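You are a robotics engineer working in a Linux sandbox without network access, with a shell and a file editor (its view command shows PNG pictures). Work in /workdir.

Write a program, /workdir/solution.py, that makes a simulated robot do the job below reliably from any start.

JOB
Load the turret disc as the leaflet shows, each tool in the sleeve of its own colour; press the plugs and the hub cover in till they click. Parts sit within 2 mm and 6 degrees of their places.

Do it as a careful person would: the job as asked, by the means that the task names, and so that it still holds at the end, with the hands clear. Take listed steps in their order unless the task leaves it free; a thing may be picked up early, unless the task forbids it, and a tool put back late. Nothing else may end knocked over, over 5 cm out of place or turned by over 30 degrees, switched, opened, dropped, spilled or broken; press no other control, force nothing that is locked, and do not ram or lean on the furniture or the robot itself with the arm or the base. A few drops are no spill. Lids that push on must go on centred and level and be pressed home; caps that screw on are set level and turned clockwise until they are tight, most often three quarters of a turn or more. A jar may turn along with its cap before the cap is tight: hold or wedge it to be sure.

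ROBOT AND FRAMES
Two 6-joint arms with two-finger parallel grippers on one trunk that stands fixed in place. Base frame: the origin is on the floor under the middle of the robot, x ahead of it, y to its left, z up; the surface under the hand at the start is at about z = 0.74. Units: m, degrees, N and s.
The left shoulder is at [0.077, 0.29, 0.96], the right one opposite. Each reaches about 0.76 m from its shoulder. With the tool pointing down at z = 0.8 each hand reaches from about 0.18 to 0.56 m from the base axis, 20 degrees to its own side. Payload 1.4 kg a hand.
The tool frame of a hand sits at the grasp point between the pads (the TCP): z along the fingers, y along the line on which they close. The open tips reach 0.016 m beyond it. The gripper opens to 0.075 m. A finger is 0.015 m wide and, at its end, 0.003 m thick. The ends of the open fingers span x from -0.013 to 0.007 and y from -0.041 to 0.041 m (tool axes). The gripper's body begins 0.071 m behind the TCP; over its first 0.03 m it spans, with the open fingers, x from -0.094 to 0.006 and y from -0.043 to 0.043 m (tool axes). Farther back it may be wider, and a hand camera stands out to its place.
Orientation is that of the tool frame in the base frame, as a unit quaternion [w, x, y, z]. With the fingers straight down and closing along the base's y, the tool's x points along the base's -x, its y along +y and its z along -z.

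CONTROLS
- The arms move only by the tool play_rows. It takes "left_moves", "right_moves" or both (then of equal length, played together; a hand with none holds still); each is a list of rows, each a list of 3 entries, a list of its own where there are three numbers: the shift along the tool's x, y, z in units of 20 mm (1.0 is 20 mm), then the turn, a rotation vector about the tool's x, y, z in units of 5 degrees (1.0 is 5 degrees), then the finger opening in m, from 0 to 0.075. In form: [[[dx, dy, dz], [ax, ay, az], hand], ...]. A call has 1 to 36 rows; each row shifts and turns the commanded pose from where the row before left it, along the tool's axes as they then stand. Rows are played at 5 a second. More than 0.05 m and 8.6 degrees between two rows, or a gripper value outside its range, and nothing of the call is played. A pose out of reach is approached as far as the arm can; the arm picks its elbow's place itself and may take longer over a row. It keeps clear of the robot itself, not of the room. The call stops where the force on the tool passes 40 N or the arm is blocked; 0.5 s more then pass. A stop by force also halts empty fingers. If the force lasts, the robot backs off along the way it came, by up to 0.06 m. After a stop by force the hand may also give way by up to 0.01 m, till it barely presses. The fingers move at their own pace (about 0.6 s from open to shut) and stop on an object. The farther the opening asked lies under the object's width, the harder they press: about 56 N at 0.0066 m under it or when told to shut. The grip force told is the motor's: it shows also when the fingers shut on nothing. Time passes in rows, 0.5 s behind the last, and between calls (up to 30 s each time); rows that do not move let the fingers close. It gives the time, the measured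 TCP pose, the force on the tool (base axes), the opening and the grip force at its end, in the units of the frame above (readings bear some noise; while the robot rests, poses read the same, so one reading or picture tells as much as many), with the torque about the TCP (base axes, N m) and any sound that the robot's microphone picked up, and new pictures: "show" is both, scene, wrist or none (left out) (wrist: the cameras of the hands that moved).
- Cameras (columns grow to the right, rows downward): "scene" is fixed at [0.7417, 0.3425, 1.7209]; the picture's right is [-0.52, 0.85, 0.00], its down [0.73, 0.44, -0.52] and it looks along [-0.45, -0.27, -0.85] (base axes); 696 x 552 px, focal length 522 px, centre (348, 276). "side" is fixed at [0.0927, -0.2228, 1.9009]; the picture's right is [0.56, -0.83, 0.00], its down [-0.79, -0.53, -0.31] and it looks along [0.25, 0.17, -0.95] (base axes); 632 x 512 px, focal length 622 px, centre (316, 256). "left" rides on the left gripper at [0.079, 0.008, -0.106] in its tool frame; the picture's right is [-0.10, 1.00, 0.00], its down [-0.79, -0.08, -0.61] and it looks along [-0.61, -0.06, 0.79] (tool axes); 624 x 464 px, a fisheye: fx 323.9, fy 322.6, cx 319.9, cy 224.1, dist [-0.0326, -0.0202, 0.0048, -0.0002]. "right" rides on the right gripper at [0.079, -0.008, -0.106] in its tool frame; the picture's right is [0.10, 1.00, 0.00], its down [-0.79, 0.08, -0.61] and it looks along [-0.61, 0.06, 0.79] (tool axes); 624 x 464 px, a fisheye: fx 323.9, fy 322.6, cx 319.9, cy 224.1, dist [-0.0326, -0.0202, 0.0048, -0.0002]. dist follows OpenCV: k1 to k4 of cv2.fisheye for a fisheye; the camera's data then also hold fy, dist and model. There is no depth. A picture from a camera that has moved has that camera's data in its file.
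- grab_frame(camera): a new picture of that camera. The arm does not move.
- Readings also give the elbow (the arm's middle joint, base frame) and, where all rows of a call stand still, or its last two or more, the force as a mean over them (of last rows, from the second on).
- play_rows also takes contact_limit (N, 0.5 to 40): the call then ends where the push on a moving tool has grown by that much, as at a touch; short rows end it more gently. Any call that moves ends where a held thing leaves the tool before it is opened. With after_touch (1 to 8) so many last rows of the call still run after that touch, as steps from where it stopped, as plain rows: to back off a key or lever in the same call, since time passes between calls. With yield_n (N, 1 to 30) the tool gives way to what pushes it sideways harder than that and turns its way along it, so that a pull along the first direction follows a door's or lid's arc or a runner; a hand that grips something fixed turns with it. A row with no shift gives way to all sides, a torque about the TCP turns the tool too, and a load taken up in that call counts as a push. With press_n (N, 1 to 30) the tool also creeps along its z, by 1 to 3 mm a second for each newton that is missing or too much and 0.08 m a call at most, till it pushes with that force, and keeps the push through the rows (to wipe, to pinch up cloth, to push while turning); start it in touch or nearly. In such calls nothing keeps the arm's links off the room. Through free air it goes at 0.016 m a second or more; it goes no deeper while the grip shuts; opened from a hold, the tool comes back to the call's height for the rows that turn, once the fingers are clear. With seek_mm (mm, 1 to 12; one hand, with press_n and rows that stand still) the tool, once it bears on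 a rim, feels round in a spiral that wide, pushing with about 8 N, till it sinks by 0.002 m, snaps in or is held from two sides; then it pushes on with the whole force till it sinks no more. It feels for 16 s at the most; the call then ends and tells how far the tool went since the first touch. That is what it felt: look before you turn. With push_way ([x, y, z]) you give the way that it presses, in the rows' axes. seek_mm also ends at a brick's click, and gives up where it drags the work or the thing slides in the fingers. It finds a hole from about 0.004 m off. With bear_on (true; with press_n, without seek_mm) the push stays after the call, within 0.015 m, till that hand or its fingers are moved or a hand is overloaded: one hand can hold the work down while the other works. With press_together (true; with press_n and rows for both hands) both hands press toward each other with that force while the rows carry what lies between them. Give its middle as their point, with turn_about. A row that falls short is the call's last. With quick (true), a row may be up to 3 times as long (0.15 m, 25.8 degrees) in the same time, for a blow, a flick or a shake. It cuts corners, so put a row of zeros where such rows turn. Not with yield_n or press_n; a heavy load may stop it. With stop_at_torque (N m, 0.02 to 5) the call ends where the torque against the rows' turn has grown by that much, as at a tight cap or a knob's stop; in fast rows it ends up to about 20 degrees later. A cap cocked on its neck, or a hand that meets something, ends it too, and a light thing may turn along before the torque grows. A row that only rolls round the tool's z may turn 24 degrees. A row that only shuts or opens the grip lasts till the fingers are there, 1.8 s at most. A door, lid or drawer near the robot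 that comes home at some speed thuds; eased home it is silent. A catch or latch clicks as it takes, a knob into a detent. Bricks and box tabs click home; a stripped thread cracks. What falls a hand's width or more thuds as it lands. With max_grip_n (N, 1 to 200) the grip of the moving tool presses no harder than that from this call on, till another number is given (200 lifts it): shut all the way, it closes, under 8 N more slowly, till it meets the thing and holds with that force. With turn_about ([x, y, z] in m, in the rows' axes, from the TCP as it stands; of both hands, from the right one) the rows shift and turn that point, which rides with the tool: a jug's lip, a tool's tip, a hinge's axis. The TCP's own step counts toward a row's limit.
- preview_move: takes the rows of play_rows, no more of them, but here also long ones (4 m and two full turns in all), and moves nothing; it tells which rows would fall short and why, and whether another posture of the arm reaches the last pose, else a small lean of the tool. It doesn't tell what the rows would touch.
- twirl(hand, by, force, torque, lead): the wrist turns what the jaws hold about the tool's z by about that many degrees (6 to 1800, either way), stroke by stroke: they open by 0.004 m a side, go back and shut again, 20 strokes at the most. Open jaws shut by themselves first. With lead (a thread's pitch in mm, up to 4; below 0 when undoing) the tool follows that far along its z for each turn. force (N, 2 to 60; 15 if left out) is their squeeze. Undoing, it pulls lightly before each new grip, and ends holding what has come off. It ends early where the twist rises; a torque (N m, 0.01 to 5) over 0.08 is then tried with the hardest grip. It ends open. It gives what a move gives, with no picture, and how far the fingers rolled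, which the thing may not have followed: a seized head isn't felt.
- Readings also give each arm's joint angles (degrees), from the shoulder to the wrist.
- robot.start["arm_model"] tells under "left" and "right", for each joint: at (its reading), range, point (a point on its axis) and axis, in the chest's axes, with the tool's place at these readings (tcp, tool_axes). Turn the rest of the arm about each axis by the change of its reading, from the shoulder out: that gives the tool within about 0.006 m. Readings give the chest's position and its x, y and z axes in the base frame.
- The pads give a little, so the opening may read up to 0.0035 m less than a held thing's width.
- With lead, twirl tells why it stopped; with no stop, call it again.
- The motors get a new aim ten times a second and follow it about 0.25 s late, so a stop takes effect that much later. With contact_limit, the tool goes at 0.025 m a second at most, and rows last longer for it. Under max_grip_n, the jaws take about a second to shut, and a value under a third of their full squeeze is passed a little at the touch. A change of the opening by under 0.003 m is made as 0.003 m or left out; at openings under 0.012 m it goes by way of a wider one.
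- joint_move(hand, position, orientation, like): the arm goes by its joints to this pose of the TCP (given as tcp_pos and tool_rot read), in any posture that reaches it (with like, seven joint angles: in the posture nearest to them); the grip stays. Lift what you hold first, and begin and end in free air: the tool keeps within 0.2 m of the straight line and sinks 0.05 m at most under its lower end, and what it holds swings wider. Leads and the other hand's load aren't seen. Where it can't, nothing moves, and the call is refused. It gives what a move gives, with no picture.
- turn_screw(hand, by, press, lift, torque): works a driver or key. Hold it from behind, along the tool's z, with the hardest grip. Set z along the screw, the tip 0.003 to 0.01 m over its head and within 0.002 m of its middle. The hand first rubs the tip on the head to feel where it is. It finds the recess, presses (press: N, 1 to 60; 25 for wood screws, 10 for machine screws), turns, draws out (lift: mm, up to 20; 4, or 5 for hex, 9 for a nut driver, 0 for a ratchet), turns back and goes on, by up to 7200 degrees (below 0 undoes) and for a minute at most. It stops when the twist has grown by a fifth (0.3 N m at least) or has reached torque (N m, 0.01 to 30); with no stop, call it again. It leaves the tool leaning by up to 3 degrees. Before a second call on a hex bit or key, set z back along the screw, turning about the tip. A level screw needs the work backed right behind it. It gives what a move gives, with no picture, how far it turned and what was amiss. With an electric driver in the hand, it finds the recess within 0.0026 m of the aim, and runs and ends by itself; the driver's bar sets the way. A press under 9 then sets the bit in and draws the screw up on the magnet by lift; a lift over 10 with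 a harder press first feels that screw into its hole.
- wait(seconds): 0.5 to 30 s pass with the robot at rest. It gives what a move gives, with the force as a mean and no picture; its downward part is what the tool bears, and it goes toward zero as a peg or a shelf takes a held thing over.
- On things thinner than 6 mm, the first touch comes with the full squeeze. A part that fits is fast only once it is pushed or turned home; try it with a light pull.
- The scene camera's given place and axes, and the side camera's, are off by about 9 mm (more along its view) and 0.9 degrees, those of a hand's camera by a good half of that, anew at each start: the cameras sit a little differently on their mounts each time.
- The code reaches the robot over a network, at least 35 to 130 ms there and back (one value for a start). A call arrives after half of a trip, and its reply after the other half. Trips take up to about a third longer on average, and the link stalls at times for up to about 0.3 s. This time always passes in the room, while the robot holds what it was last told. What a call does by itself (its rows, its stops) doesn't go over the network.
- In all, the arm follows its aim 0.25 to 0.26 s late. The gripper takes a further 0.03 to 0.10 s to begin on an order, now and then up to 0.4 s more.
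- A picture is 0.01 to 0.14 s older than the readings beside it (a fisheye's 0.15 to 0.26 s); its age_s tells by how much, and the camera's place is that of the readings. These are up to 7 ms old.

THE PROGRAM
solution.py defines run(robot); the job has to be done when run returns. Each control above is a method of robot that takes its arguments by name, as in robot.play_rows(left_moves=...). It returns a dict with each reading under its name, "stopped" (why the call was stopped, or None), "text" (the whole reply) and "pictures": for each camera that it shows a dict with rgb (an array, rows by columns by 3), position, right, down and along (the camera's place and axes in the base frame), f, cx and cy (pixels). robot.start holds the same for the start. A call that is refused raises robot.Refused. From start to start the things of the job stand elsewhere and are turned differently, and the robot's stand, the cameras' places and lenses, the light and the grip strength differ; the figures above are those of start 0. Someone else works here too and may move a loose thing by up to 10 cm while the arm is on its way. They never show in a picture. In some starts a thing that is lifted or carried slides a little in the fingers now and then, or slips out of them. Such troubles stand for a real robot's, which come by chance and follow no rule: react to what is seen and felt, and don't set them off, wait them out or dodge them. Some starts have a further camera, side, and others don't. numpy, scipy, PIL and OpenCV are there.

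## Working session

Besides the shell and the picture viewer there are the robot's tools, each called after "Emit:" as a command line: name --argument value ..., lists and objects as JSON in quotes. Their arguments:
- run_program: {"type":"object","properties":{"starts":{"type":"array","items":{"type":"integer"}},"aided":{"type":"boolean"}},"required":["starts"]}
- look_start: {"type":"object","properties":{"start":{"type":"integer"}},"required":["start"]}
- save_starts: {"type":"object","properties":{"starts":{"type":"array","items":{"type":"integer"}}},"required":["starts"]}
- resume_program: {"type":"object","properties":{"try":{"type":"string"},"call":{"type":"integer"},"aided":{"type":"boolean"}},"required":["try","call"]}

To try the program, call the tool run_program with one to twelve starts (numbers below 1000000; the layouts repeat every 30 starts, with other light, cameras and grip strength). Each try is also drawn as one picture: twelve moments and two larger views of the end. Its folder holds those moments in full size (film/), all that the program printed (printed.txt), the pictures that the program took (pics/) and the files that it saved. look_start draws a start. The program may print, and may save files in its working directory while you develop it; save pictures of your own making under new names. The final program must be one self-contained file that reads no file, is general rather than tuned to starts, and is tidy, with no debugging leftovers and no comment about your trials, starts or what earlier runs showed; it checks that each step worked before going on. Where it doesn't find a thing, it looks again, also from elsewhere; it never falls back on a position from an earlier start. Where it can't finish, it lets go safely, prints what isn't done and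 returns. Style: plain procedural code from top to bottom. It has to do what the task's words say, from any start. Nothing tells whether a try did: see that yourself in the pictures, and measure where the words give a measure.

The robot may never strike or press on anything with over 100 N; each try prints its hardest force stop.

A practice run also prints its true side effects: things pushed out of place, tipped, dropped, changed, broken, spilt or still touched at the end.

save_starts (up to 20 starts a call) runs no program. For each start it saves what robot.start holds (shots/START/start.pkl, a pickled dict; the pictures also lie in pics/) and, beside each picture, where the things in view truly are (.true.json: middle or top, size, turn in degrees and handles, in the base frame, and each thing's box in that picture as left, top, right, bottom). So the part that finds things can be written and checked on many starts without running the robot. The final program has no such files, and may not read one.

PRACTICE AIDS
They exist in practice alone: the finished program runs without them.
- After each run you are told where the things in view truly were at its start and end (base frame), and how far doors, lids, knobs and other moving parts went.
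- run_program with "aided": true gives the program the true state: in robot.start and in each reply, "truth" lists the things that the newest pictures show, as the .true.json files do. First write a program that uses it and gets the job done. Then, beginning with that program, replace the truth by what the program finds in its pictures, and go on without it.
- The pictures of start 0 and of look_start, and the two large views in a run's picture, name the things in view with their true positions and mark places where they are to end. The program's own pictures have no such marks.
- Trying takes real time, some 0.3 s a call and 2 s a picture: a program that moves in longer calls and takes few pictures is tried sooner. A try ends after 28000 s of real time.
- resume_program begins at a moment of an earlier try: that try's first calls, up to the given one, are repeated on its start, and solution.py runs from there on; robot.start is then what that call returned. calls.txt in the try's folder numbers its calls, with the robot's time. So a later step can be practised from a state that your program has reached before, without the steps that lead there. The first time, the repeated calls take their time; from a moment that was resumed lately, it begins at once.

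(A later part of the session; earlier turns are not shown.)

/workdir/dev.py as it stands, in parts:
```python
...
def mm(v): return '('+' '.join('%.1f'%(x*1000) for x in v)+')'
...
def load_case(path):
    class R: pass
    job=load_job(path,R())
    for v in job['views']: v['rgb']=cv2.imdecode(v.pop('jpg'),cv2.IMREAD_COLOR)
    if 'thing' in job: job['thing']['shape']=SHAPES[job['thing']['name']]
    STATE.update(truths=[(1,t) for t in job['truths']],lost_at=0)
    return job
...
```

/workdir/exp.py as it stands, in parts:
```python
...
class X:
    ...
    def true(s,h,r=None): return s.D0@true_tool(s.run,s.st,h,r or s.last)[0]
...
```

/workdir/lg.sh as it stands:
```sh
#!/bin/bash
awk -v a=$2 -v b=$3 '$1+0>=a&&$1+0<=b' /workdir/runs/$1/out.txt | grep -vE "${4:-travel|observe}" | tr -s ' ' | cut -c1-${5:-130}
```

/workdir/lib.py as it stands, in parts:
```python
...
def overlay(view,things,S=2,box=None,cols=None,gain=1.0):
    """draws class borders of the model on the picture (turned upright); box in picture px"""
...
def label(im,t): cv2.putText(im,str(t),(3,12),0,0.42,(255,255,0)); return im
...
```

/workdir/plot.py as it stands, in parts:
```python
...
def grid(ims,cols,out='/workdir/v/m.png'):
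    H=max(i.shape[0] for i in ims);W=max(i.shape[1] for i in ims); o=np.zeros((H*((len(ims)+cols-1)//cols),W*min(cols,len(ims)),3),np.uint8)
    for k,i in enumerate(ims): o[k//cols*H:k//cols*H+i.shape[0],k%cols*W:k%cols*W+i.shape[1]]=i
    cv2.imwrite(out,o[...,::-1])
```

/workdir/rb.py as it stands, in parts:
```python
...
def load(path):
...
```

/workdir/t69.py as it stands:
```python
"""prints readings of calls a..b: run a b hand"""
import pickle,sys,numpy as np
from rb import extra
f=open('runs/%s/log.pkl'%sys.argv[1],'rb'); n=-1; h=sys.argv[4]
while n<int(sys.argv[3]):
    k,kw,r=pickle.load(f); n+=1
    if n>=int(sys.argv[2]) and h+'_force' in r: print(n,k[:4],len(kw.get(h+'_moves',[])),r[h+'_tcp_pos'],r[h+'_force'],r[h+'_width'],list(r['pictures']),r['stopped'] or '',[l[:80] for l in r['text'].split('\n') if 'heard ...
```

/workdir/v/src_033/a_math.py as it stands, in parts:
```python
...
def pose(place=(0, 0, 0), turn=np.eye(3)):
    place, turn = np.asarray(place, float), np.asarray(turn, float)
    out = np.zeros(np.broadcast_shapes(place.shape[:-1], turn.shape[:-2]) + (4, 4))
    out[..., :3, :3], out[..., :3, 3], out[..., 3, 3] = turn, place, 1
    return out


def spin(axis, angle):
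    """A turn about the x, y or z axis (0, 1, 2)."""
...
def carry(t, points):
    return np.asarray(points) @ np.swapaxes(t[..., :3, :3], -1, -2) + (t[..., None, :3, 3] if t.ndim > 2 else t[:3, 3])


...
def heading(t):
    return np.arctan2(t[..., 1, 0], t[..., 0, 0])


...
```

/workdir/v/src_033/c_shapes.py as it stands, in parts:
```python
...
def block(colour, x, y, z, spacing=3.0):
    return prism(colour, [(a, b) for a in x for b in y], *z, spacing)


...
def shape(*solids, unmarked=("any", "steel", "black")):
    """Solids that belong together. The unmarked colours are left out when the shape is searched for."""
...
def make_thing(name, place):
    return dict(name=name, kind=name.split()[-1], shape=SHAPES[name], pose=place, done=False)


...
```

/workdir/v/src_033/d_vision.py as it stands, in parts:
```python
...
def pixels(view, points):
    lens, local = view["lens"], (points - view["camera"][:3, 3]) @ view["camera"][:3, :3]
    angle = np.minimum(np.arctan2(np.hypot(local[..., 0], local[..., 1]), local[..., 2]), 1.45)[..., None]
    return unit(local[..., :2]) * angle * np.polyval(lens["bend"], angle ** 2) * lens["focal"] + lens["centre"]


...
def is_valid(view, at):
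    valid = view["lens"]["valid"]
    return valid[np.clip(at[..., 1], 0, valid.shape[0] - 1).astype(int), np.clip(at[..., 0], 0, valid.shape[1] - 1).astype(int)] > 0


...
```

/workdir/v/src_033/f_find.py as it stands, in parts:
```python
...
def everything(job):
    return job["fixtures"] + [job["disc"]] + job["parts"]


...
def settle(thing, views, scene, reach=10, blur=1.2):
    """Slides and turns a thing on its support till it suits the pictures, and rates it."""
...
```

```bash
cd /workdir && for r in runs/033_*; do echo $r; grep -o 'TRUE off ([^)]*)' $r/out.txt | tr -d '()' | awk '{x[NR]=$3;y[NR]=$4;printf "%s,%s ",$3,$4}END{print ""}' | cut -c1-200; done; ./lg.sh 033_start73 770 800 'observe|travel|grip ' 200; cat lib.py | head -80
```

```text
runs/033_start62
-75.0,-24.7 12.1,2.2 11.5,2.9 29.7,12.8 30.2,-1.8 8.7,3.9 41.2,-6.3 30.5,-1.3 12.0,1.8 11.9,2.0 14.8,3.4 15.0,3.5 15.8,1.5 15.7,1.7 16.1,1.3 15.9,1.4 14.9,5.8 14.9,5.7 16.3,4.4 16.3,4.3 16.9,3.3 15.5,
runs/033_start64
201.4,-329.9 249.3,-319.8 -76.8,-344.6 238.8,136.6 189.6,310.3 193.4,310.8 193.4,309.6 194.3,309.6 251.6,313.3 16.3,-4.4 16.2,-4.3 14.2,-3.0 14.2,-3.0 14.7,-4.3 16.3,-4.1 16.1,-4.1 16.2,-4.1 13.2,-3.0
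runs/033_start66
13.5,-10.1 14.3,-8.2 14.1,-7.8 17.8,-6.0 17.9,-6.1 17.9,-6.1 24.0,-8.7 24.0,-8.6 37.5,-11.7 37.5,-11.7 30.6,-23.6 28.1,-23.9 12.7,-18.7 22.8,-8.3 22.7,-8.3 27.5,-9.6 27.4,-9.5 25.2,-12.2 25.1,-12.0 -1
runs/033_start69
20.1,-2.6 18.8,-1.7 20.8,-2.0 18.6,-2.7 20.1,-1.7 18.4,-2.1 20.1,-1.6 17.9,-2.6 23.4,-2.9 19.3,-1.7 20.5,-2.6 20.1,-2.8 20.0,-2.1 19.4,-1.9 15.9,-1.8 15.8,-1.9 21.0,-3.2 21.1,-2.0 21.2,-2.7 20.8,-2.7 
runs/033_start71
-3.3,4.0 -4.4,5.4 -4.4,5.5 -6.6,5.6 -6.4,4.7 -6.4,4.7 -4.1,6.1 -4.2,6.1 3.5,5.6 3.5,4.1 -0.6,3.9 4.8,5.5 4.7,5.4 8.2,6.6 8.1,6.5 -2.0,4.1 -2.2,4.3 0.5,7.0 0.7,7.1 2.8,4.0 2.6,4.1 4.1,4.1 4.0,4.1 5.9,8
runs/033_start73
-141.8,-9.9 157.8,-235.9 165.3,431.8 152.1,-130.1 153.9,521.5 144.7,517.5 -9.3,-16.6 -9.2,-16.7 -7.3,-5.7 27.5,2.6 -13.7,-19.4 -13.1,-20.6 -11.6,-19.0 -11.7,-19.1 -9.5,-7.8 -9.7,-7.6 -8.1,-6.0 -7.9,-5
runs/033_start77
0.7,-0.3 1.4,-0.5 1.2,-0.7 1.1,-0.6 1.4,-0.6 1.2,-1.0 1.2,-0.8 1.2,-0.7 1.1,-0.6 1.3,-1.1 1.3,-0.7 0.9,-0.6 1.1,-0.8 1.5,-0.8 1.4,-0.7 0.9,-0.9 1.2,-0.7 1.0,-0.6 1.1,-0.9 1.1,-0.5 1.3,-0.8 1.3,-0.7 0.
runs/033_start80
-8.0,1.7 -8.1,1.6 -5.6,4.3 -7.9,6.0 -7.9,6.3 -7.0,1.7 -6.9,1.7 -4.1,3.9 -4.2,3.9 -3.2,5.4 -4.0,4.4 -2.0,2.9 -2.0,3.1 -2.4,4.4 0.3,5.9 0.4,6.0 -0.8,5.5 -0.8,5.6 -0.8,5.4 -0.3,5.7 -0.1,5.4 -2.3,5.8 -2.0
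 772 confirm red tool (-0.8 0.0 -0.0) 0.15 0.66 seen 7.45
 772 found white sleeve (558.8 -339.0 752.1) tilt 82 rating 1.48 share 0.73 TRUE off (-29.9 -14.7 0.5) tilt 82
 772 closely (540.9 -339.3 754.5) white sleeve
 776 found white sleeve (558.7 -338.8 752.1) tilt 82 rating 1.65 share 0.79 TRUE off (-29.9 -14.8 0.5) tilt 82
 776 missing []
 778 in the way ['green tool', 'blue tool'] right c32.0 lean-70 j456 -46,3,7>-37,1,-3 gap8 at (558.7 -338.8 752.1) STAGED (288.9 185.5)
 780 PLAN blue tool 4 right c0.1 lean8 j456 -41,1,0>-57,1,-3 gap8 at (468.3 -284.0 744.2) STAGED (260.0 -160.0)
 782 confirm blue tool (-0.4 0.2 0.0) 0.51 0.71 seen 0.40
 783 confirm blue tool (-0.1 0.2 0.0) 0.54 0.66 seen 0.40
 786 down (2.7 1.0 6.8)
 788 shut (-0.5 -0.4 -1.5) width 11.1
 797 confirm blue tool (0.5 0.2 0.0) 0.56 0.74 seen 0.46
 799 in the way [] right c16.9 lean-40 j456 -105,-5,14>-23,42,-86 gap8 at (558.7 -338.8 752.1)
 799 PLAN white sleeve 4 right c16.9 lean-40 j456 -105,-5,14>-23,42,-86 gap8 at (558.7 -338.8 752.1)
 800 confirm white sleeve (-0.0 -0.5 -0.0) 0.87 0.80 seen 1.49
import sys,glob,json,pickle,time
sys.path.insert(0,'/workdir')
from rb import load, Log, extra
from plot import grid, panel
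for _f in sorted(glob.glob('/workdir/'+__import__('os').environ.get('SRC','src')+'/[a-z]_*.py')): exec(compile(open(_f).read(),_f,'exec'))
np.set_printoptions(precision=3,suppress=True,linewidth=200)
TNAME={'tool holder':'holder','spotting drill':'red tool','twist drill':'blue tool','reamer':'green tool','countersink':'white tool','bar stop':'orange tool','blanking plug':'plug'}
def truth(s):
    out=[]
    for t in json.load(open('/workdir/shots/%d/pics/000_scene.true.json'%(s%30)))['things']:
        n=TNAME.get(t['name'],t['name'].replace(' reducing',''))
        out.append(dict(make_thing(n,pose([*t['centre'][:2],t['foot_top_z'][0]])@spin(2,t['yaw']*DEG)),tilt=t['tilt']))
    return out
def overlay(view,things,S=2,box=None,cols=None,gain=1.0):
    """draws class borders of the model on the picture (turned upright); box in picture px"""
    x0,y0,x1,y1=box or (0,0,624,464)
    at=np.stack(np.meshgrid((np.arange((x1-x0)*S)+0.5)/S-0.5+x0,(np.arange((y1-y0)*S)+0.5)/S-0.5+y0),-1)
    im=np.clip(cv2.remap(view['rgb'],at.astype(np.float32),None,cv2.INTER_CUBIC)*gain,0,255).astype(np.uint8)
    for t in things:
        f=t['shape']; P=carry(t['pose'],f['points']); eye=view['camera'][:3,3]
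        fr=np.einsum('nkc,nc->nk',f['faces']@t['pose'][:3,:3].T,eye-P)>0
        m=(fr[:,0]!=fr[:,1])|(fr.all(1)&((f['faces'][:,0]*f['faces'][:,1]).sum(1)<0.9)); P=P[m]
        d,_,_=trace(eye,unit(P-eye),things); P=P[d>np.linalg.norm(P-eye,axis=1)-0.0006]
        for u in (pixels(view,P)-[x0,y0]+0.5)*S-0.5:
            if abs(u).max()<5000: cv2.circle(im,tuple(np.round(u*16).astype(int)),12,(0,255,255) if t['name'] in('finger','palm') else (255,0,255),-1,cv2.LINE_AA,4)
    return im[::-1,::-1].copy()
def label(im,t): cv2.putText(im,str(t),(3,12),0,0.42,(255,255,0)); return im
def showfit(view,things,others,S=3,pad=25,gain=1.0,box=None):
    """green: matched edge found; magenta: model point unmatched"""
    P=np.concatenate([pixels(view,carry(t['pose'],t['shape']['corners'])) for t in things]) if box is None else None
    x0,y0,x1,y1=box or (max(0,int(P[:,0].min()-pad)),max(0,int(P[:,1].min()-pad)),min(624,int(P[:,0].max()+pad)),min(464,int(P[:,1].max()+pad)))
    if x1-x0<4 or y1-y0<4: return np.zeros((20,20,3),np.uint8)
    im=np.clip(cv2.resize(view['rgb'][y0:y1,x0:x1],None,fx=S,fy=S,interpolation=cv2.INTER_CUBIC)*gain,0,255).astype(np.uint8)
    f=find_edges(view,things,[t for t in others+view['hand'] if not any(t is u for u in things)],3)
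    if f:
        p,a,w,off,sc=f; near=(sc*np.exp(-0.5*(off/0.8)**2)).sum(1)
        for u,n in zip((pixels(view,p)-[x0,y0]+0.5)*S-0.5,near): cv2.circle(im,tuple(np.round(u*16).astype(int)),14,(0,255,0) if n>0.2 else (255,0,255),-1,cv2.LINE_AA,4)
    return im[::-1,::-1].copy()
def replay(run):
    """job with views from a logged run (uncalibrated)"""
    L=load('/workdir/runs/'+run); st=L[0][2]
    if 'arm_model' not in st: raise Exception('resumed run')
    job=dict(arms=[start_arm(st,h) for h in HANDS],views=[])
    for i,(n,kw,r) in enumerate(L):
        if 'left_tcp_pos' not in r: continue
        for a in job['arms']:
            if i: take_readings(a,r)
            if a['hand'] in r['pictures']: job['views'].append(dict(make_view(a,r['pictures'][a['hand']]),i=i))
    for a in job['arms']:
        vs=[v for v in job['views'] if v['arm'] is a]; balance(vs)
    return job
def replace_views(job):
    for v in job['views']: place_view(v,modelled_tool(v['arm'],v['joints'],v['slack'],v['arm']['tune']))
def fix_errors(job):
    for a in job['arms']:
        for q,s,seen,wh in a['fixes']:
            e=to_six(seen@inverse(modelled_tool(a,q,s,a['tune'])@camera_mount(a,a['tune']))@job['disc']['pose']); yield a['hand'][0],np.r_[e[:3]*1000,e[3:]/DEG],np.linalg.norm(wh@e)

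def calibrated(run):
    job=replay(run); V=job['views']
    for a in job['arms']: note_fingers([v for v in V if v['arm'] is a][:4])
    for v in V:
        d=spot_disc(v)
        if d: job['disc']=d
    calibrate(job); replace_views(job); return job
def aligned_truth(job,s):
    T=truth(s); A=[];B=[]
    for p in job['parts']:
        c=[t for t in T if t['name']==p['name']]
        if c:
            t=min(c,key=lambda t:np.linalg.norm(t['pose'][:2,3]-p['pose'][:2,3]))
            if np.linalg.norm(t['pose'][:2,3]-p['pose'][:2,3])<0.03: A.append(t['pose'][:2,3]);B.append(p['pose'][:2,3])
    A=np.array(A);B=np.array(B); a=(A-A.mean(0))@[1,1j]; b=(B-B.mean(0))@[1,1j]; th=np.angle((b*a.conj()).sum())
    M=pose([*B.mean(0),0])@spin(2,th)@pose([*-A.mean(0),0])
    return [dict(t,pose=M@t['pose']) for t in T]
```

```bash
cd /workdir && export OMP_NUM_THREADS=1 OPENBLAS_NUM_THREADS=1 && ls runs/033_start73/find_08* && cat plot.py | head -30 && cat > t72.py <<'E'
from dev import *
job=load_case('runs/033_start73/find_0896.pkl')
V=job['views']; print(len(V))
ims=[label(overlay(v,everything(job)+v['hand'],S=1,gain=1.5),i) for i,v in enumerate(V) if i>=len(V)-4]
cv2.imwrite('v/m.png',np.vstack([np.hstack(ims[:2]),np.hstack(ims[2:])])[...,::-1])
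E
python t72.py
```

```text
runs/033_start73/find_0845.pkl
runs/033_start73/find_0851.pkl
runs/033_start73/find_0890.pkl
runs/033_start73/find_0896.pkl
import numpy as np, cv2
COL=[(200,0,0),(0,140,0),(0,0,220),(200,120,0),(160,0,160),(0,150,150),(0,0,0)]
def panel(series,title='',W=300,H=220,lim=None,line=False):
    im=np.full((H,W,3),255,np.uint8); X=np.concatenate([s[0] for s in series]); Y=np.concatenate([s[1] for s in series])
    x0,x1,y0,y1=lim or (np.nanmin(X),np.nanmax(X)+1e-9,np.nanmin(Y),np.nanmax(Y)+1e-9)
    f=lambda x,y:(int(8+(x-x0)/(x1-x0)*(W-16)),int(H-8-(y-y0)/(y1-y0)*(H-28)))
    cv2.line(im,f(x0,0),f(x1,0),(200,200,200)); cv2.line(im,f(0,y0),f(0,y1),(200,200,200)); cv2.rectangle(im,(0,0),(W-1,H-1),(150,150,150))
    for k,(x,y) in enumerate(series):
        p=[f(a,b) for a,b in zip(x,y) if np.isfinite(a+b)]
        for q in p: cv2.circle(im,q,2,COL[k%7],-1)
        if line: cv2.polylines(im,[np.array(p)],False,COL[k%7])
    cv2.putText(im,'%s x%.3g..%.3g y%.3g..%.3g'%(title,x0,x1,y0,y1),(3,13),0,0.36,(0,0,0)); return im
def grid(ims,cols,out='/workdir/v/m.png'):
    H=max(i.shape[0] for i in ims);W=max(i.shape[1] for i in ims); o=np.zeros((H*((len(ims)+cols-1)//cols),W*min(cols,len(ims)),3),np.uint8)
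    for k,i in enumerate(ims): o[k//cols*H:k//cols*H+i.shape[0],k%cols*W:k%cols*W+i.shape[1]]=i
    cv2.imwrite(out,o[...,::-1])
8
```

View /workdir/v/m.png

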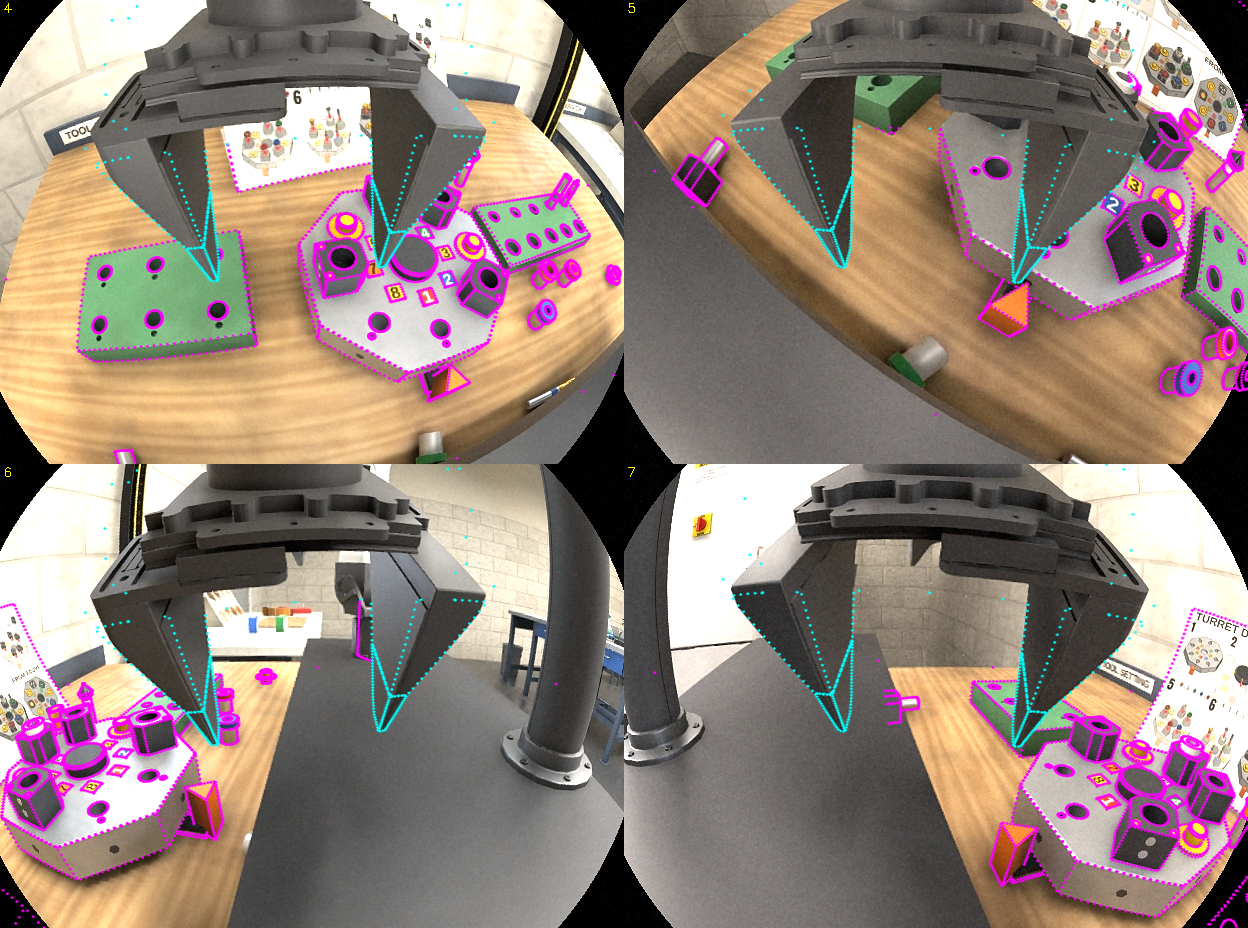

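```bash
cd /workdir && export OMP_NUM_THREADS=1 OPENBLAS_NUM_THREADS=1 && cat > t72.py <<'E'
from dev import *
EDGE=shape(block("dark", (-200, 165), (-430, 430), (60, 120), 8))
ims=[]
for r in sorted(glob.glob('runs/033_*')):
    fs=sorted(glob.glob(r+'/find_*.pkl'),key=os.path.getsize)
    job=load_case(fs[-1]); V=job['views']
    t=dict(name='platform',kind='platform',shape=EDGE,pose=pose([0,0,TABLE]))
    sc=[x for x in everything(job) if x['name']!='platform']
    for reach in (30,10):
        res=fit([t],V,sc,[0.03,1e-4,0.005,1e-4,1e-4,0.03],reach,pose([0.165,0,0.86]),1.5)
    print(r,len(V),mm(carry(t['pose'],[0.165,0,0.12])),'%.1f'%(heading(t['pose'])/DEG),'%.2f %.0f'%(res['share'],res['amount']),'disc',mm(job['disc']['pose'][:2,3]),'%.1f'%(heading(job['disc']['pose'])/DEG))
    ims.append(label(overlay(V[0],[t],S=1,gain=1.5),r)[::2,::2])
grid(ims,4)
E
python t72.py; python - <<'E'
import json
for s in (62,64,66,69,71,73,77,80):
    d=json.load(open('/workdir/shots/%d/pics/000_scene.true.json'%(s%30)))
    print(s,[ (t['name'],t['centre'],t['yaw']) for t in d['things'] if 'disc' in t['name'] or 'turret' in t['name']], list(d.keys()))
E
```

```text
runs/033_start62 38 (192.4 -0.0 852.5) -0.2 0.60 733 disc (415.9 -53.5) -0.5
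runs/033_start64 38 (149.6 0.0 855.9) 0.4 0.54 289 disc (465.8 -46.1) 0.3
runs/033_start66 8 (164.1 0.0 856.4) 3.8 0.59 256 disc (372.6 119.3) 3.7
runs/033_start69 38 (186.8 0.0 853.2) 0.1 0.54 722 disc (409.7 2.5) 0.1
runs/033_start71 41 (165.3 -0.0 857.2) -1.0 0.60 355 disc (480.0 -57.1) -1.1
runs/033_start73 44 (181.4 0.0 856.4) 1.9 0.65 1072 disc (398.9 -39.6) 1.9
runs/033_start77 41 (158.1 -0.0 856.4) -0.3 0.57 456 disc (422.7 -202.5) -0.5
runs/033_start80 38 (167.7 -0.0 855.6) -0.3 0.50 238 disc (484.4 44.5) -0.5
62 [] ['time_s', 'things']
64 [] ['time_s', 'things']
66 [] ['time_s', 'things']
69 [] ['time_s', 'things']
71 [] ['time_s', 'things']
73 [] ['time_s', 'things']
77 [] ['time_s', 'things']
80 [] ['time_s', 'things']
```

```bash
cd /workdir && for r in runs/033_* runs/030_* runs/028_*; do grep -n -B6 'stopped in row.*force' $r/out.txt | grep -E 'PLAN|SHOVE|closely|stopped in' | cut -c1-210 | sed "s|^|$(basename $r) |"; done | head -50; ls runs/032_start100; cat runs/032_start100/printed.txt
```

```text
033_start62 471: 520     ! stopped in row 3 (right hand): the force on the tool passed its limit at 40 N (the readings are from after the stop); the commanded pose is now the measured one stops so far: 3, the hardest at 40
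033_start69 1323:1197     ! stopped in row 3 (right hand): the force on the tool passed its limit at 40 N (the readings are from after the stop); the commanded pose is now the measured one right hand out of reach, approach
033_start73 275- 312 PLAN plug 7 right c32.9 lean-142 j456 -106,-11,-16>-16,11,-15 gap8 at (286.1 -511.5 767.0) STAGED (296.3 -450.8)
033_start73 279: 315     ! stopped in row 10 (right hand): the force on the tool passed its limit at 54 N (the readings are from after the stop) (hand on the robot's body); the commanded pose is now the measured one stops 
030_start54 160: 217     ! stopped in row 1 (left hand): the force on the tool passed its limit at 40 N (the readings are from after the stop); the commanded pose is now the measured one stops so far: 1, the hardest at 40 
028_start26 204: 237     ! stopped in row 7 (left hand): the force on the tool passed its limit at 40 N (the readings are from after the stop); the commanded pose is now the measured one stops so far: 1, the hardest at 40 
calls.txt
film
film.png
pics
printed.txt
solution.py
The turret disc is loaded.
```

```bash
cd /workdir && ./lg.sh 033_start62 495 540 'xx' 170; echo; ./lg.sh 033_start69 1170 1215 'xx' 170; echo;  ./lg.sh 033_start73 300 325 'xx' 170; python t69.py 033_start73 312 317 right
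```

```text
 496 DRILL green sleeve (348.9 -224.0 808.6)
 498 LOST green sleeve
 498 travel right 1 0 1 6
 499 observe (0.9 -0.7 -1.8) [0.1 -0.1 0.1] 0.73 910
 499 travel right 1 0 1 6
 500 observe (-0.4 0.2 -1.4) [0.0 -0.3 0.3] 0.77 987
 500 travel right 1 0 1 6
 501 observe (0.3 -0.0 -2.0) [0.1 -0.2 0.1] 0.73 798
 501 travel right 1 0 1 6
 502 observe (-0.7 -0.7 -2.4) [0.1 -0.3 0.1] 0.74 951
 502 travel right 1 0 1 6
 503 travel left 1 0 1 6
 504 observe (-1.4 -0.4 -1.3) [-0.1 -0.4 -0.1] 0.79 958
 504 found green sleeve (346.8 -211.0 752.1) tilt 82 rating 1.42 share 0.75 TRUE off (14.8 3.4 0.4) tilt 82
 504 closely (364.2 -207.4 754.6) green sleeve
 504 travel left 1 0 1 6
 505 travel right 1 0 1 6
 506 observe (-0.4 0.4 -1.2) [0.2 -0.5 0.3] 0.67 1089
 506 travel right 2 0 1 6
 508 observe (-0.4 0.4 -2.3) [0.1 -0.2 0.1] 0.70 805
 508 travel right 7 0 7 6
 510 observe (-1.3 -2.0 -1.3) [0.1 -0.6 0.3] 0.72 1025
 510 found green sleeve (346.6 -211.1 752.5) tilt 83 rating 1.39 share 0.76 TRUE off (15.0 3.5 0.2) tilt 82
 510 missing []
 512 in the way [] right c41.0 lean128 j456 -136,-5,-8>-122,0,-3 gap4 at (346.6 -211.1 752.5) STAGED (261.1 54.5)
 512 PLAN green sleeve 3 right c41.0 lean128 j456 -136,-5,-8>-122,0,-3 gap4 at (346.6 -211.1 752.5) STAGED (261.1 54.5)
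 512 travel right 2 0 2 6
 514 observe (-0.1 -0.1 -0.6) [0.3 -0.7 0.0] 0.67 826
 514 confirm green sleeve (0.1 0.7 -0.0) 0.72 0.81 seen 0.90
 515 observe (-1.0 0.3 2.1) [0.1 0.1 0.2] 0.56 386
 515 confirm green sleeve (1.1 0.1 0.0) 0.63 0.78 seen 1.69
 518 down (2.2 0.0 8.3)
 520 ! stopped in row 3 (right hand): the force on the tool passed its limit at 40 N (the readings are from after the stop); the commanded pose is now the measured one st
 521 shut (3.5 0.3 9.3) width 40.9
 524 in the way [] right c44.7 lean134 j456 -152,-6,-7>-135,0,-3 gap4 at (347.7 -210.4 752.5) STAGED (261.1 54.5)
 524 PLAN green sleeve 3 right c44.7 lean134 j456 -152,-6,-7>-135,0,-3 gap4 at (347.7 -210.4 752.5) STAGED (261.1 54.5)
 524 travel right 7 0 1 6
 526 observe (0.2 0.4 -0.2) [0.3 -0.7 -0.0] 0.65 720
 526 confirm green sleeve (-0.9 -0.0 0.0) 0.73 0.85 seen 0.33
 527 observe (-0.3 -0.7 2.3) [0.2 -0.2 0.1] 0.58 378
 527 confirm green sleeve (1.2 -0.1 0.0) 0.55 0.77 seen 1.60
 530 down (2.1 -0.5 7.3)
 532 shut (3.3 0.4 5.7) width 40.9
 535 in the way [] right c45.5 lean122 j456 -123,-4,-7>-111,0,-3 gap8 at (348.0 -210.5 752.5) STAGED (261.1 54.5)
 535 PLAN green sleeve 3 right c45.5 lean122 j456 -123,-4,-7>-111,0,-3 gap8 at (348.0 -210.5 752.5) STAGED (261.1 54.5)
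 535 travel right 7 0 1 6
 537 observe (0.3 0.5 -1.0) [0.3 -0.5 0.1] 0.67 909
 537 confirm green sleeve (-1.0 0.4 -0.0) 0.70 0.81 seen 1.26
 538 observe (-0.3 -0.3 1.6) [-0.0 -0.2 0.2] 0.58 413
 538 confirm green sleeve (0.7 -0.5 -0.1) 0.69 0.78 seen 1.77
 540 down (1.8 0.5 2.6)

1170 observe (-1.4 -0.8 -0.3) [0.3 -0.4 -0.1] 0.69 872
1170 travel right 1 0 1 6
1171 observe (-4.0 -3.3 0.5) [0.4 -0.4 0.2] 0.65 499
1171 travel right 1 0 1 6
1172 observe (0.9 -0.1 -0.3) [0.4 -0.8 0.0] 0.61 699
1172 found orange tool (546.4 -84.8 750.0) tilt 86 rating 1.59 share 0.77 TRUE off (20.2 -2.9 -0.3) tilt 86
1172 missing []
1174 in the way [] right c46.1 lean-82 j456 -34,15,10>-45,0,-3 gap4 at (546.4 -84.8 750.0) STAGED (289.0 152.8)
1174 PLAN orange tool 6 right c46.1 lean-82 j456 -34,15,10>-45,0,-3 gap4 at (546.4 -84.8 750.0) STAGED (289.0 152.8)
1174 travel right 1 0 1 6
1175 observe (-0.0 1.8 -1.1) [0.1 0.2 0.1] 0.13 128
1176 observe (-4.8 1.6 -2.6) [1.0 0.2 -0.5] 0.14 156
1176 confirm orange tool (5.4 -1.5 0.0) -0.33 0.27 seen 1.56
1176 LOST orange tool
1176 travel right 1 0 1 6
1177 observe (4.1 -0.6 -3.4) [-0.2 0.9 0.1] 0.12 147
1178 observe (3.6 5.2 8.8) [1.4 -1.2 0.1] 0.74 887
1178 travel right 1 0 1 6
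1179 observe (-0.5 -1.5 -1.4) [0.3 -0.3 0.0] 0.64 769
1179 travel right 1 0 1 6
1180 observe (-0.9 -1.4 -0.9) [0.4 -0.2 0.0] 0.73 978
1180 travel right 1 0 1 6
1181 travel left 1 0 1 6
1182 observe (-1.4 0.1 -1.1) [-0.0 -0.3 -0.1] 0.78 992
1182 travel left 1 0 1 6
1183 observe (-1.0 -0.0 0.0) [0.1 -0.0 0.0] 0.77 938
1183 found orange tool (546.1 -84.3 749.9) tilt 86 rating 1.56 share 0.78 TRUE off (20.4 -3.2 -0.2) tilt 86
1183 closely (513.6 -103.8 752.2) orange tool
1183 travel left 1 0 1 6
1184 travel right 1 0 1 6
1185 observe (-1.0 -0.3 0.1) [0.4 -0.6 -0.2] 0.67 633
1185 travel right 2 0 1 6
1187 observe (-3.9 -2.4 0.6) [0.4 -0.4 0.3] 0.68 436
1187 travel right 2 0 1 6
1189 observe (1.3 0.0 0.0) [0.5 -1.0 0.0] 0.60 488
1189 found orange tool (546.3 -84.6 750.0) tilt 87 rating 1.61 share 0.79 TRUE off (20.3 -3.0 -0.3) tilt 86
1189 missing []
1191 in the way [] right c46.1 lean-82 j456 -33,15,10>-45,0,-3 gap4 at (546.3 -84.6 750.0) STAGED (289.0 152.8)
1191 PLAN orange tool 6 right c46.1 lean-82 j456 -33,15,10>-45,0,-3 gap4 at (546.3 -84.6 750.0) STAGED (289.0 152.8)
1191 travel right 3 0 2 6
1193 observe (-1.6 3.4 -1.4) [-0.6 -0.6 0.7] 0.13 154
1194 observe (-8.5 -3.6 -2.3) [0.3 -0.5 -0.3] 0.70 866
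1194 confirm orange tool (0.0 -0.7 -0.0) 0.82 0.76 seen 1.91
1195 observe (-4.6 -0.9 -2.6) [-0.8 1.4 1.2] 0.37 353
1196 observe (-5.9 -0.4 -0.8) [-0.2 -0.5 0.7] 0.20 194
1196 confirm orange tool (3.5 -0.8 0.0) 0.01 0.32 seen 1.78
1196 LOST orange tool
1196 travel right 6 0 1 6
1197 ! stopped in row 3 (right hand): the force on the tool passed its limit at 40 N (the readings are from after the stop); the commanded pose is now the measured one ri
1198 travel right 9 0 1 6
1200 observe (-1.2 0.6 0.6) [0.3 -0.5 0.1] 0.74 929
1200 travel right 1 0 1 6
1201 observe (0.0 -1.4 -1.9) [0.3 0.0 0.2] 0.64 1038
1201 travel right 1 0 1 6
1202 observe (-2.2 -1.8 -1.2) [0.3 -0.2 -0.1] 0.75 969
1202 travel right 1 0 1 6
1203 travel left 1 0 1 6
1204 observe (-0.9 -0.2 -1.0) [-0.0 -0.3 -0.1] 0.78 983
1204 travel left 1 0 1 6
1205 observe (-0.8 0.0 -0.3) [0.0 0.0 0.1] 0.77 940
1205 found orange tool (546.3 -84.4 750.0) tilt 87 rating 1.53 share 0.77 TRUE off (20.2 -3.1 -0.2) tilt 86
1205 closely (513.8 -103.9 752.2) orange tool
1205 travel left 1 0 1 6
1206 travel right 1 0 1 6
1207 observe (-1.1 -0.3 -0.8) [0.3 -0.4 -0.1] 0.68 821
1207 travel right 1 0 1 6
1208 observe (-3.4 -2.6 0.5) [0.3 -0.4 0.2] 0.66 500
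1208 travel right 1 0 1 6
1209 observe (1.2 0.3 0.0) [0.4 -0.8 0.0] 0.61 709
1209 found orange tool (546.4 -84.7 750.2) tilt 87 rating 1.59 share 0.77 TRUE off (20.3 -3.0 -0.4) tilt 86
1209 missing []
1211 in the way [] right c46.1 lean-82 j456 -34,15,10>-46,0,-3 gap4 at (546.4 -84.7 750.2) STAGED (289.0 152.9)
1211 PLAN orange tool 6 right c46.1 lean-82 j456 -34,15,10>-46,0,-3 gap4 at (546.4 -84.7 750.2) STAGED (289.0 152.9)
1211 travel right 1 0 1 6
1212 observe (-8.1 -3.0 -6.5) [-0.0 0.5 -0.1] 0.70 993
1212 confirm orange tool (-0.1 -0.1 -0.0) 0.82 0.76 seen 1.93
1213 observe (5.2 1.5 4.8) [0.5 -0.5 -0.2] 0.49 475
1214 observe (-3.1 -1.6 -0.7) [0.3 -0.2 -0.0] 0.62 618
1214 confirm orange tool (0.1 -0.4 -0.0) 0.83 0.76 seen 1.72

 300 PLAN plug 7 right c0.3 lean8 j456 -60,1,0>-37,2,-1 gap8 at (286.1 -511.5 740.0)
 300 travel right 1 0 1 6
 301 observe (-0.6 0.8 -0.9) [0.4 0.2 0.2] 0.67 309
 301 confirm plug (0.0 0.0 0.0) 0.90 0.85 seen 0.86
 302 observe (-0.8 0.5 0.2) [-0.2 -0.3 -0.3] 0.63 197
 302 confirm plug (-0.0 0.0 -0.0) 0.87 0.81 seen 0.72
 304 down (0.4 -1.1 1.4)
 308 shut (-1.4 0.9 -0.4) width 18.6
 309 WRONG END
 310 not allowed right c32.8 lean-136 j456 -119,-14,-16>-23,9,-17 gap8 at (286.1 -511.5 767.0) STAGED (296.3 -450.8)
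 312 in the way [] right c32.9 lean-142 j456 -106,-11,-16>-16,11,-15 gap8 at (286.1 -511.5 767.0) STAGED (296.3 -450.8)
 312 PLAN plug 7 right c32.9 lean-142 j456 -106,-11,-16>-16,11,-15 gap8 at (286.1 -511.5 767.0) STAGED (296.3 -450.8)
 312 travel right 6 0 1 6
 314 observe (0.1 1.6 -0.4) [0.1 0.2 0.2] 0.64 151
 314 confirm plug (0.2 0.1 0.0) 0.88 0.83 seen 0.66
 315 ! stopped in row 10 (right hand): the force on the tool passed its limit at 54 N (the readings are from after the stop) (hand on the robot's body); the commanded pos
 317 not allowed right c32.9 lean-142 j456 -107,-11,-17>-16,11,-15 gap8 at (286.3 -511.3 767.0) STAGED (296.3 -450.8)
 317 not allowed right c33.1 lean-130 j456 -133,-17,-16>-19,6,-11 gap8 at (286.3 -511.3 767.0) STAGED (306.3 -530.8)
 317 not allowed right c33.2 lean-136 j456 -108,-27,-34>-24,10,-17 gap8 at (286.3 -511.3 767.0) STAGED (296.3 -450.8)
 317 not allowed right c33.2 lean-142 j456 -98,-22,-34>-16,11,-15 gap8 at (286.3 -511.3 767.0) STAGED (296.3 -450.8)
 318 not allowed right c33.2 lean-136 j456 -112,27,30>-24,10,-17 gap8 at (286.3 -511.3 767.0) STAGED (296.3 -450.8)
 319 not allowed right c33.2 lean-142 j456 -102,23,30>-16,11,-15 gap8 at (286.3 -511.3 767.0) STAGED (296.3 -450.8)
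 321 in the way [] right c33.4 lean-130 j456 -119,-32,-33>-19,6,-11 gap8 at (286.3 -511.3 767.0) STAGED (306.3 -530.8)
 321 PLAN plug 7 right c33.4 lean-130 j456 -119,-32,-33>-19,6,-11 gap8 at (286.3 -511.3 767.0) STAGED (306.3 -530.8)
 321 travel right 4 0 1 6
 323 observe (-0.4 0.4 -0.2) [-0.1 0.2 0.2] 0.55 64
 323 confirm plug HIDDEN
 324 observe (0.3 1.2 2.5) [0.0 -0.5 -0.2] 0.64 77
 324 confirm plug (-0.1 0.3 -0.0) 0.68 0.76 seen 0.52
313 play 7 [0.2611, -0.4915, 0.8712] [-1.8, 0.3, -0.7] 0.0378 []  []
314 play 10 [0.2588, -0.4916, 0.875] [-1.0, 0.6, -1.1] 0.0378 ['right']  []
315 play 11 [0.2547, -0.4857, 0.8036] [0.4, -0.5, 1.0] 0.0378 ['right'] stopped in row 10 (right hand): the force on the tool passed its limit at 54 N (the readings are from after the stop) (hand on the robot's body); the commanded pose is now the measured one []
316 join 0 [0.2542, -0.4852, 0.8034] [-0.8, 0.7, -0.6] 0.0378 []  []
317 play 3 [0.2539, -0.4854, 0.8033] [-0.9, 0.8, 0.3] 0.0378 ['right']  []
```

```bash
cd /workdir && export OMP_NUM_THREADS=1 OPENBLAS_NUM_THREADS=1 && cat > t72.py <<'E'
from dev import *
SHAPES['platform']=shape(block("dark", (-200, 165), (-430, 430), (60, 120), 10), *[rod("dark", 100, 120, 260, (60, y)) for y in (-300, 300)])
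ims=[]
for r in sorted(glob.glob('runs/033_*')):
    fs=sorted(glob.glob(r+'/find_*.pkl'),key=os.path.getsize)
    job=load_case(fs[-1]); V=[v for v in job['views'] if 'aim' not in v]
    sc=[x for x in everything(job) if x['name']!='platform']; t0=time.time(); out=[]
    for x in np.arange(-0.024,0.025,0.012):
        t=settle(make_thing('platform',pose([x,0,TABLE])@spin(2,heading(job['disc']['pose']))),V,sc)
        out.append((t['rating'],t,'%.0f,%.0f %.2f/%.2f'%(*carry(t['pose'],[0.165,0,0.12])[:2]*1000,t['share'],t['colours'])))
    print(r[-2:],len(V),[o[2] for o in out],'%.1f'%(time.time()-t0))
    t=max(out,key=lambda o:o[0])[1]
    v=max(V,key=lambda v:is_valid(v,pixels(v,carry(t['pose'],t['shape']['points']))).sum())
    ims.append(label(cv2.resize(overlay(v,[t],S=1,gain=1.5),None,fx=0.6,fy=0.6,interpolation=cv2.INTER_AREA),r))
grid(ims,4)
E
python t72.py
```

```text
62 20 ['132,1 0.33/0.16', '151,1 0.41/0.16', '152,0 0.33/0.16', '191,0 0.50/0.16', '193,-0 0.53/0.15'] 0.7
64 20 ['151,2 0.45/0.17', '151,2 0.45/0.17', '151,2 0.45/0.17', '177,-2 0.17/0.17', '192,-2 0.15/0.17'] 0.7
66 5 ['148,3 0.25/0.16', '164,5 0.54/0.15', '164,5 0.54/0.15', '164,5 0.54/0.15', '194,10 0.35/0.03'] 0.2
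69 20 ['145,4 0.48/0.17', '145,4 0.48/0.17', '157,2 0.17/0.17', '188,4 0.52/0.16', '188,4 0.52/0.16'] 0.7
71 20 ['145,-0 0.24/0.17', '166,-1 0.52/0.17', '166,-1 0.52/0.17', '166,-1 0.52/0.17', '185,3 0.17/0.17'] 0.6
73 20 ['139,1 0.19/0.17', '162,4 0.30/0.17', '172,4 0.35/0.17', '182,5 0.64/0.17', '182,5 0.64/0.17'] 0.6
77 20 ['147,-5 0.30/0.17', '158,-5 0.52/0.18', '158,-5 0.52/0.18', '174,-6 0.24/0.16', '196,-7 0.46/0.15'] 0.6
80 20 ['150,-9 0.18/0.17', '156,-7 0.21/0.17', '169,-6 0.39/0.17', '169,-6 0.39/0.17', '174,-4 0.19/0.17'] 0.6
```

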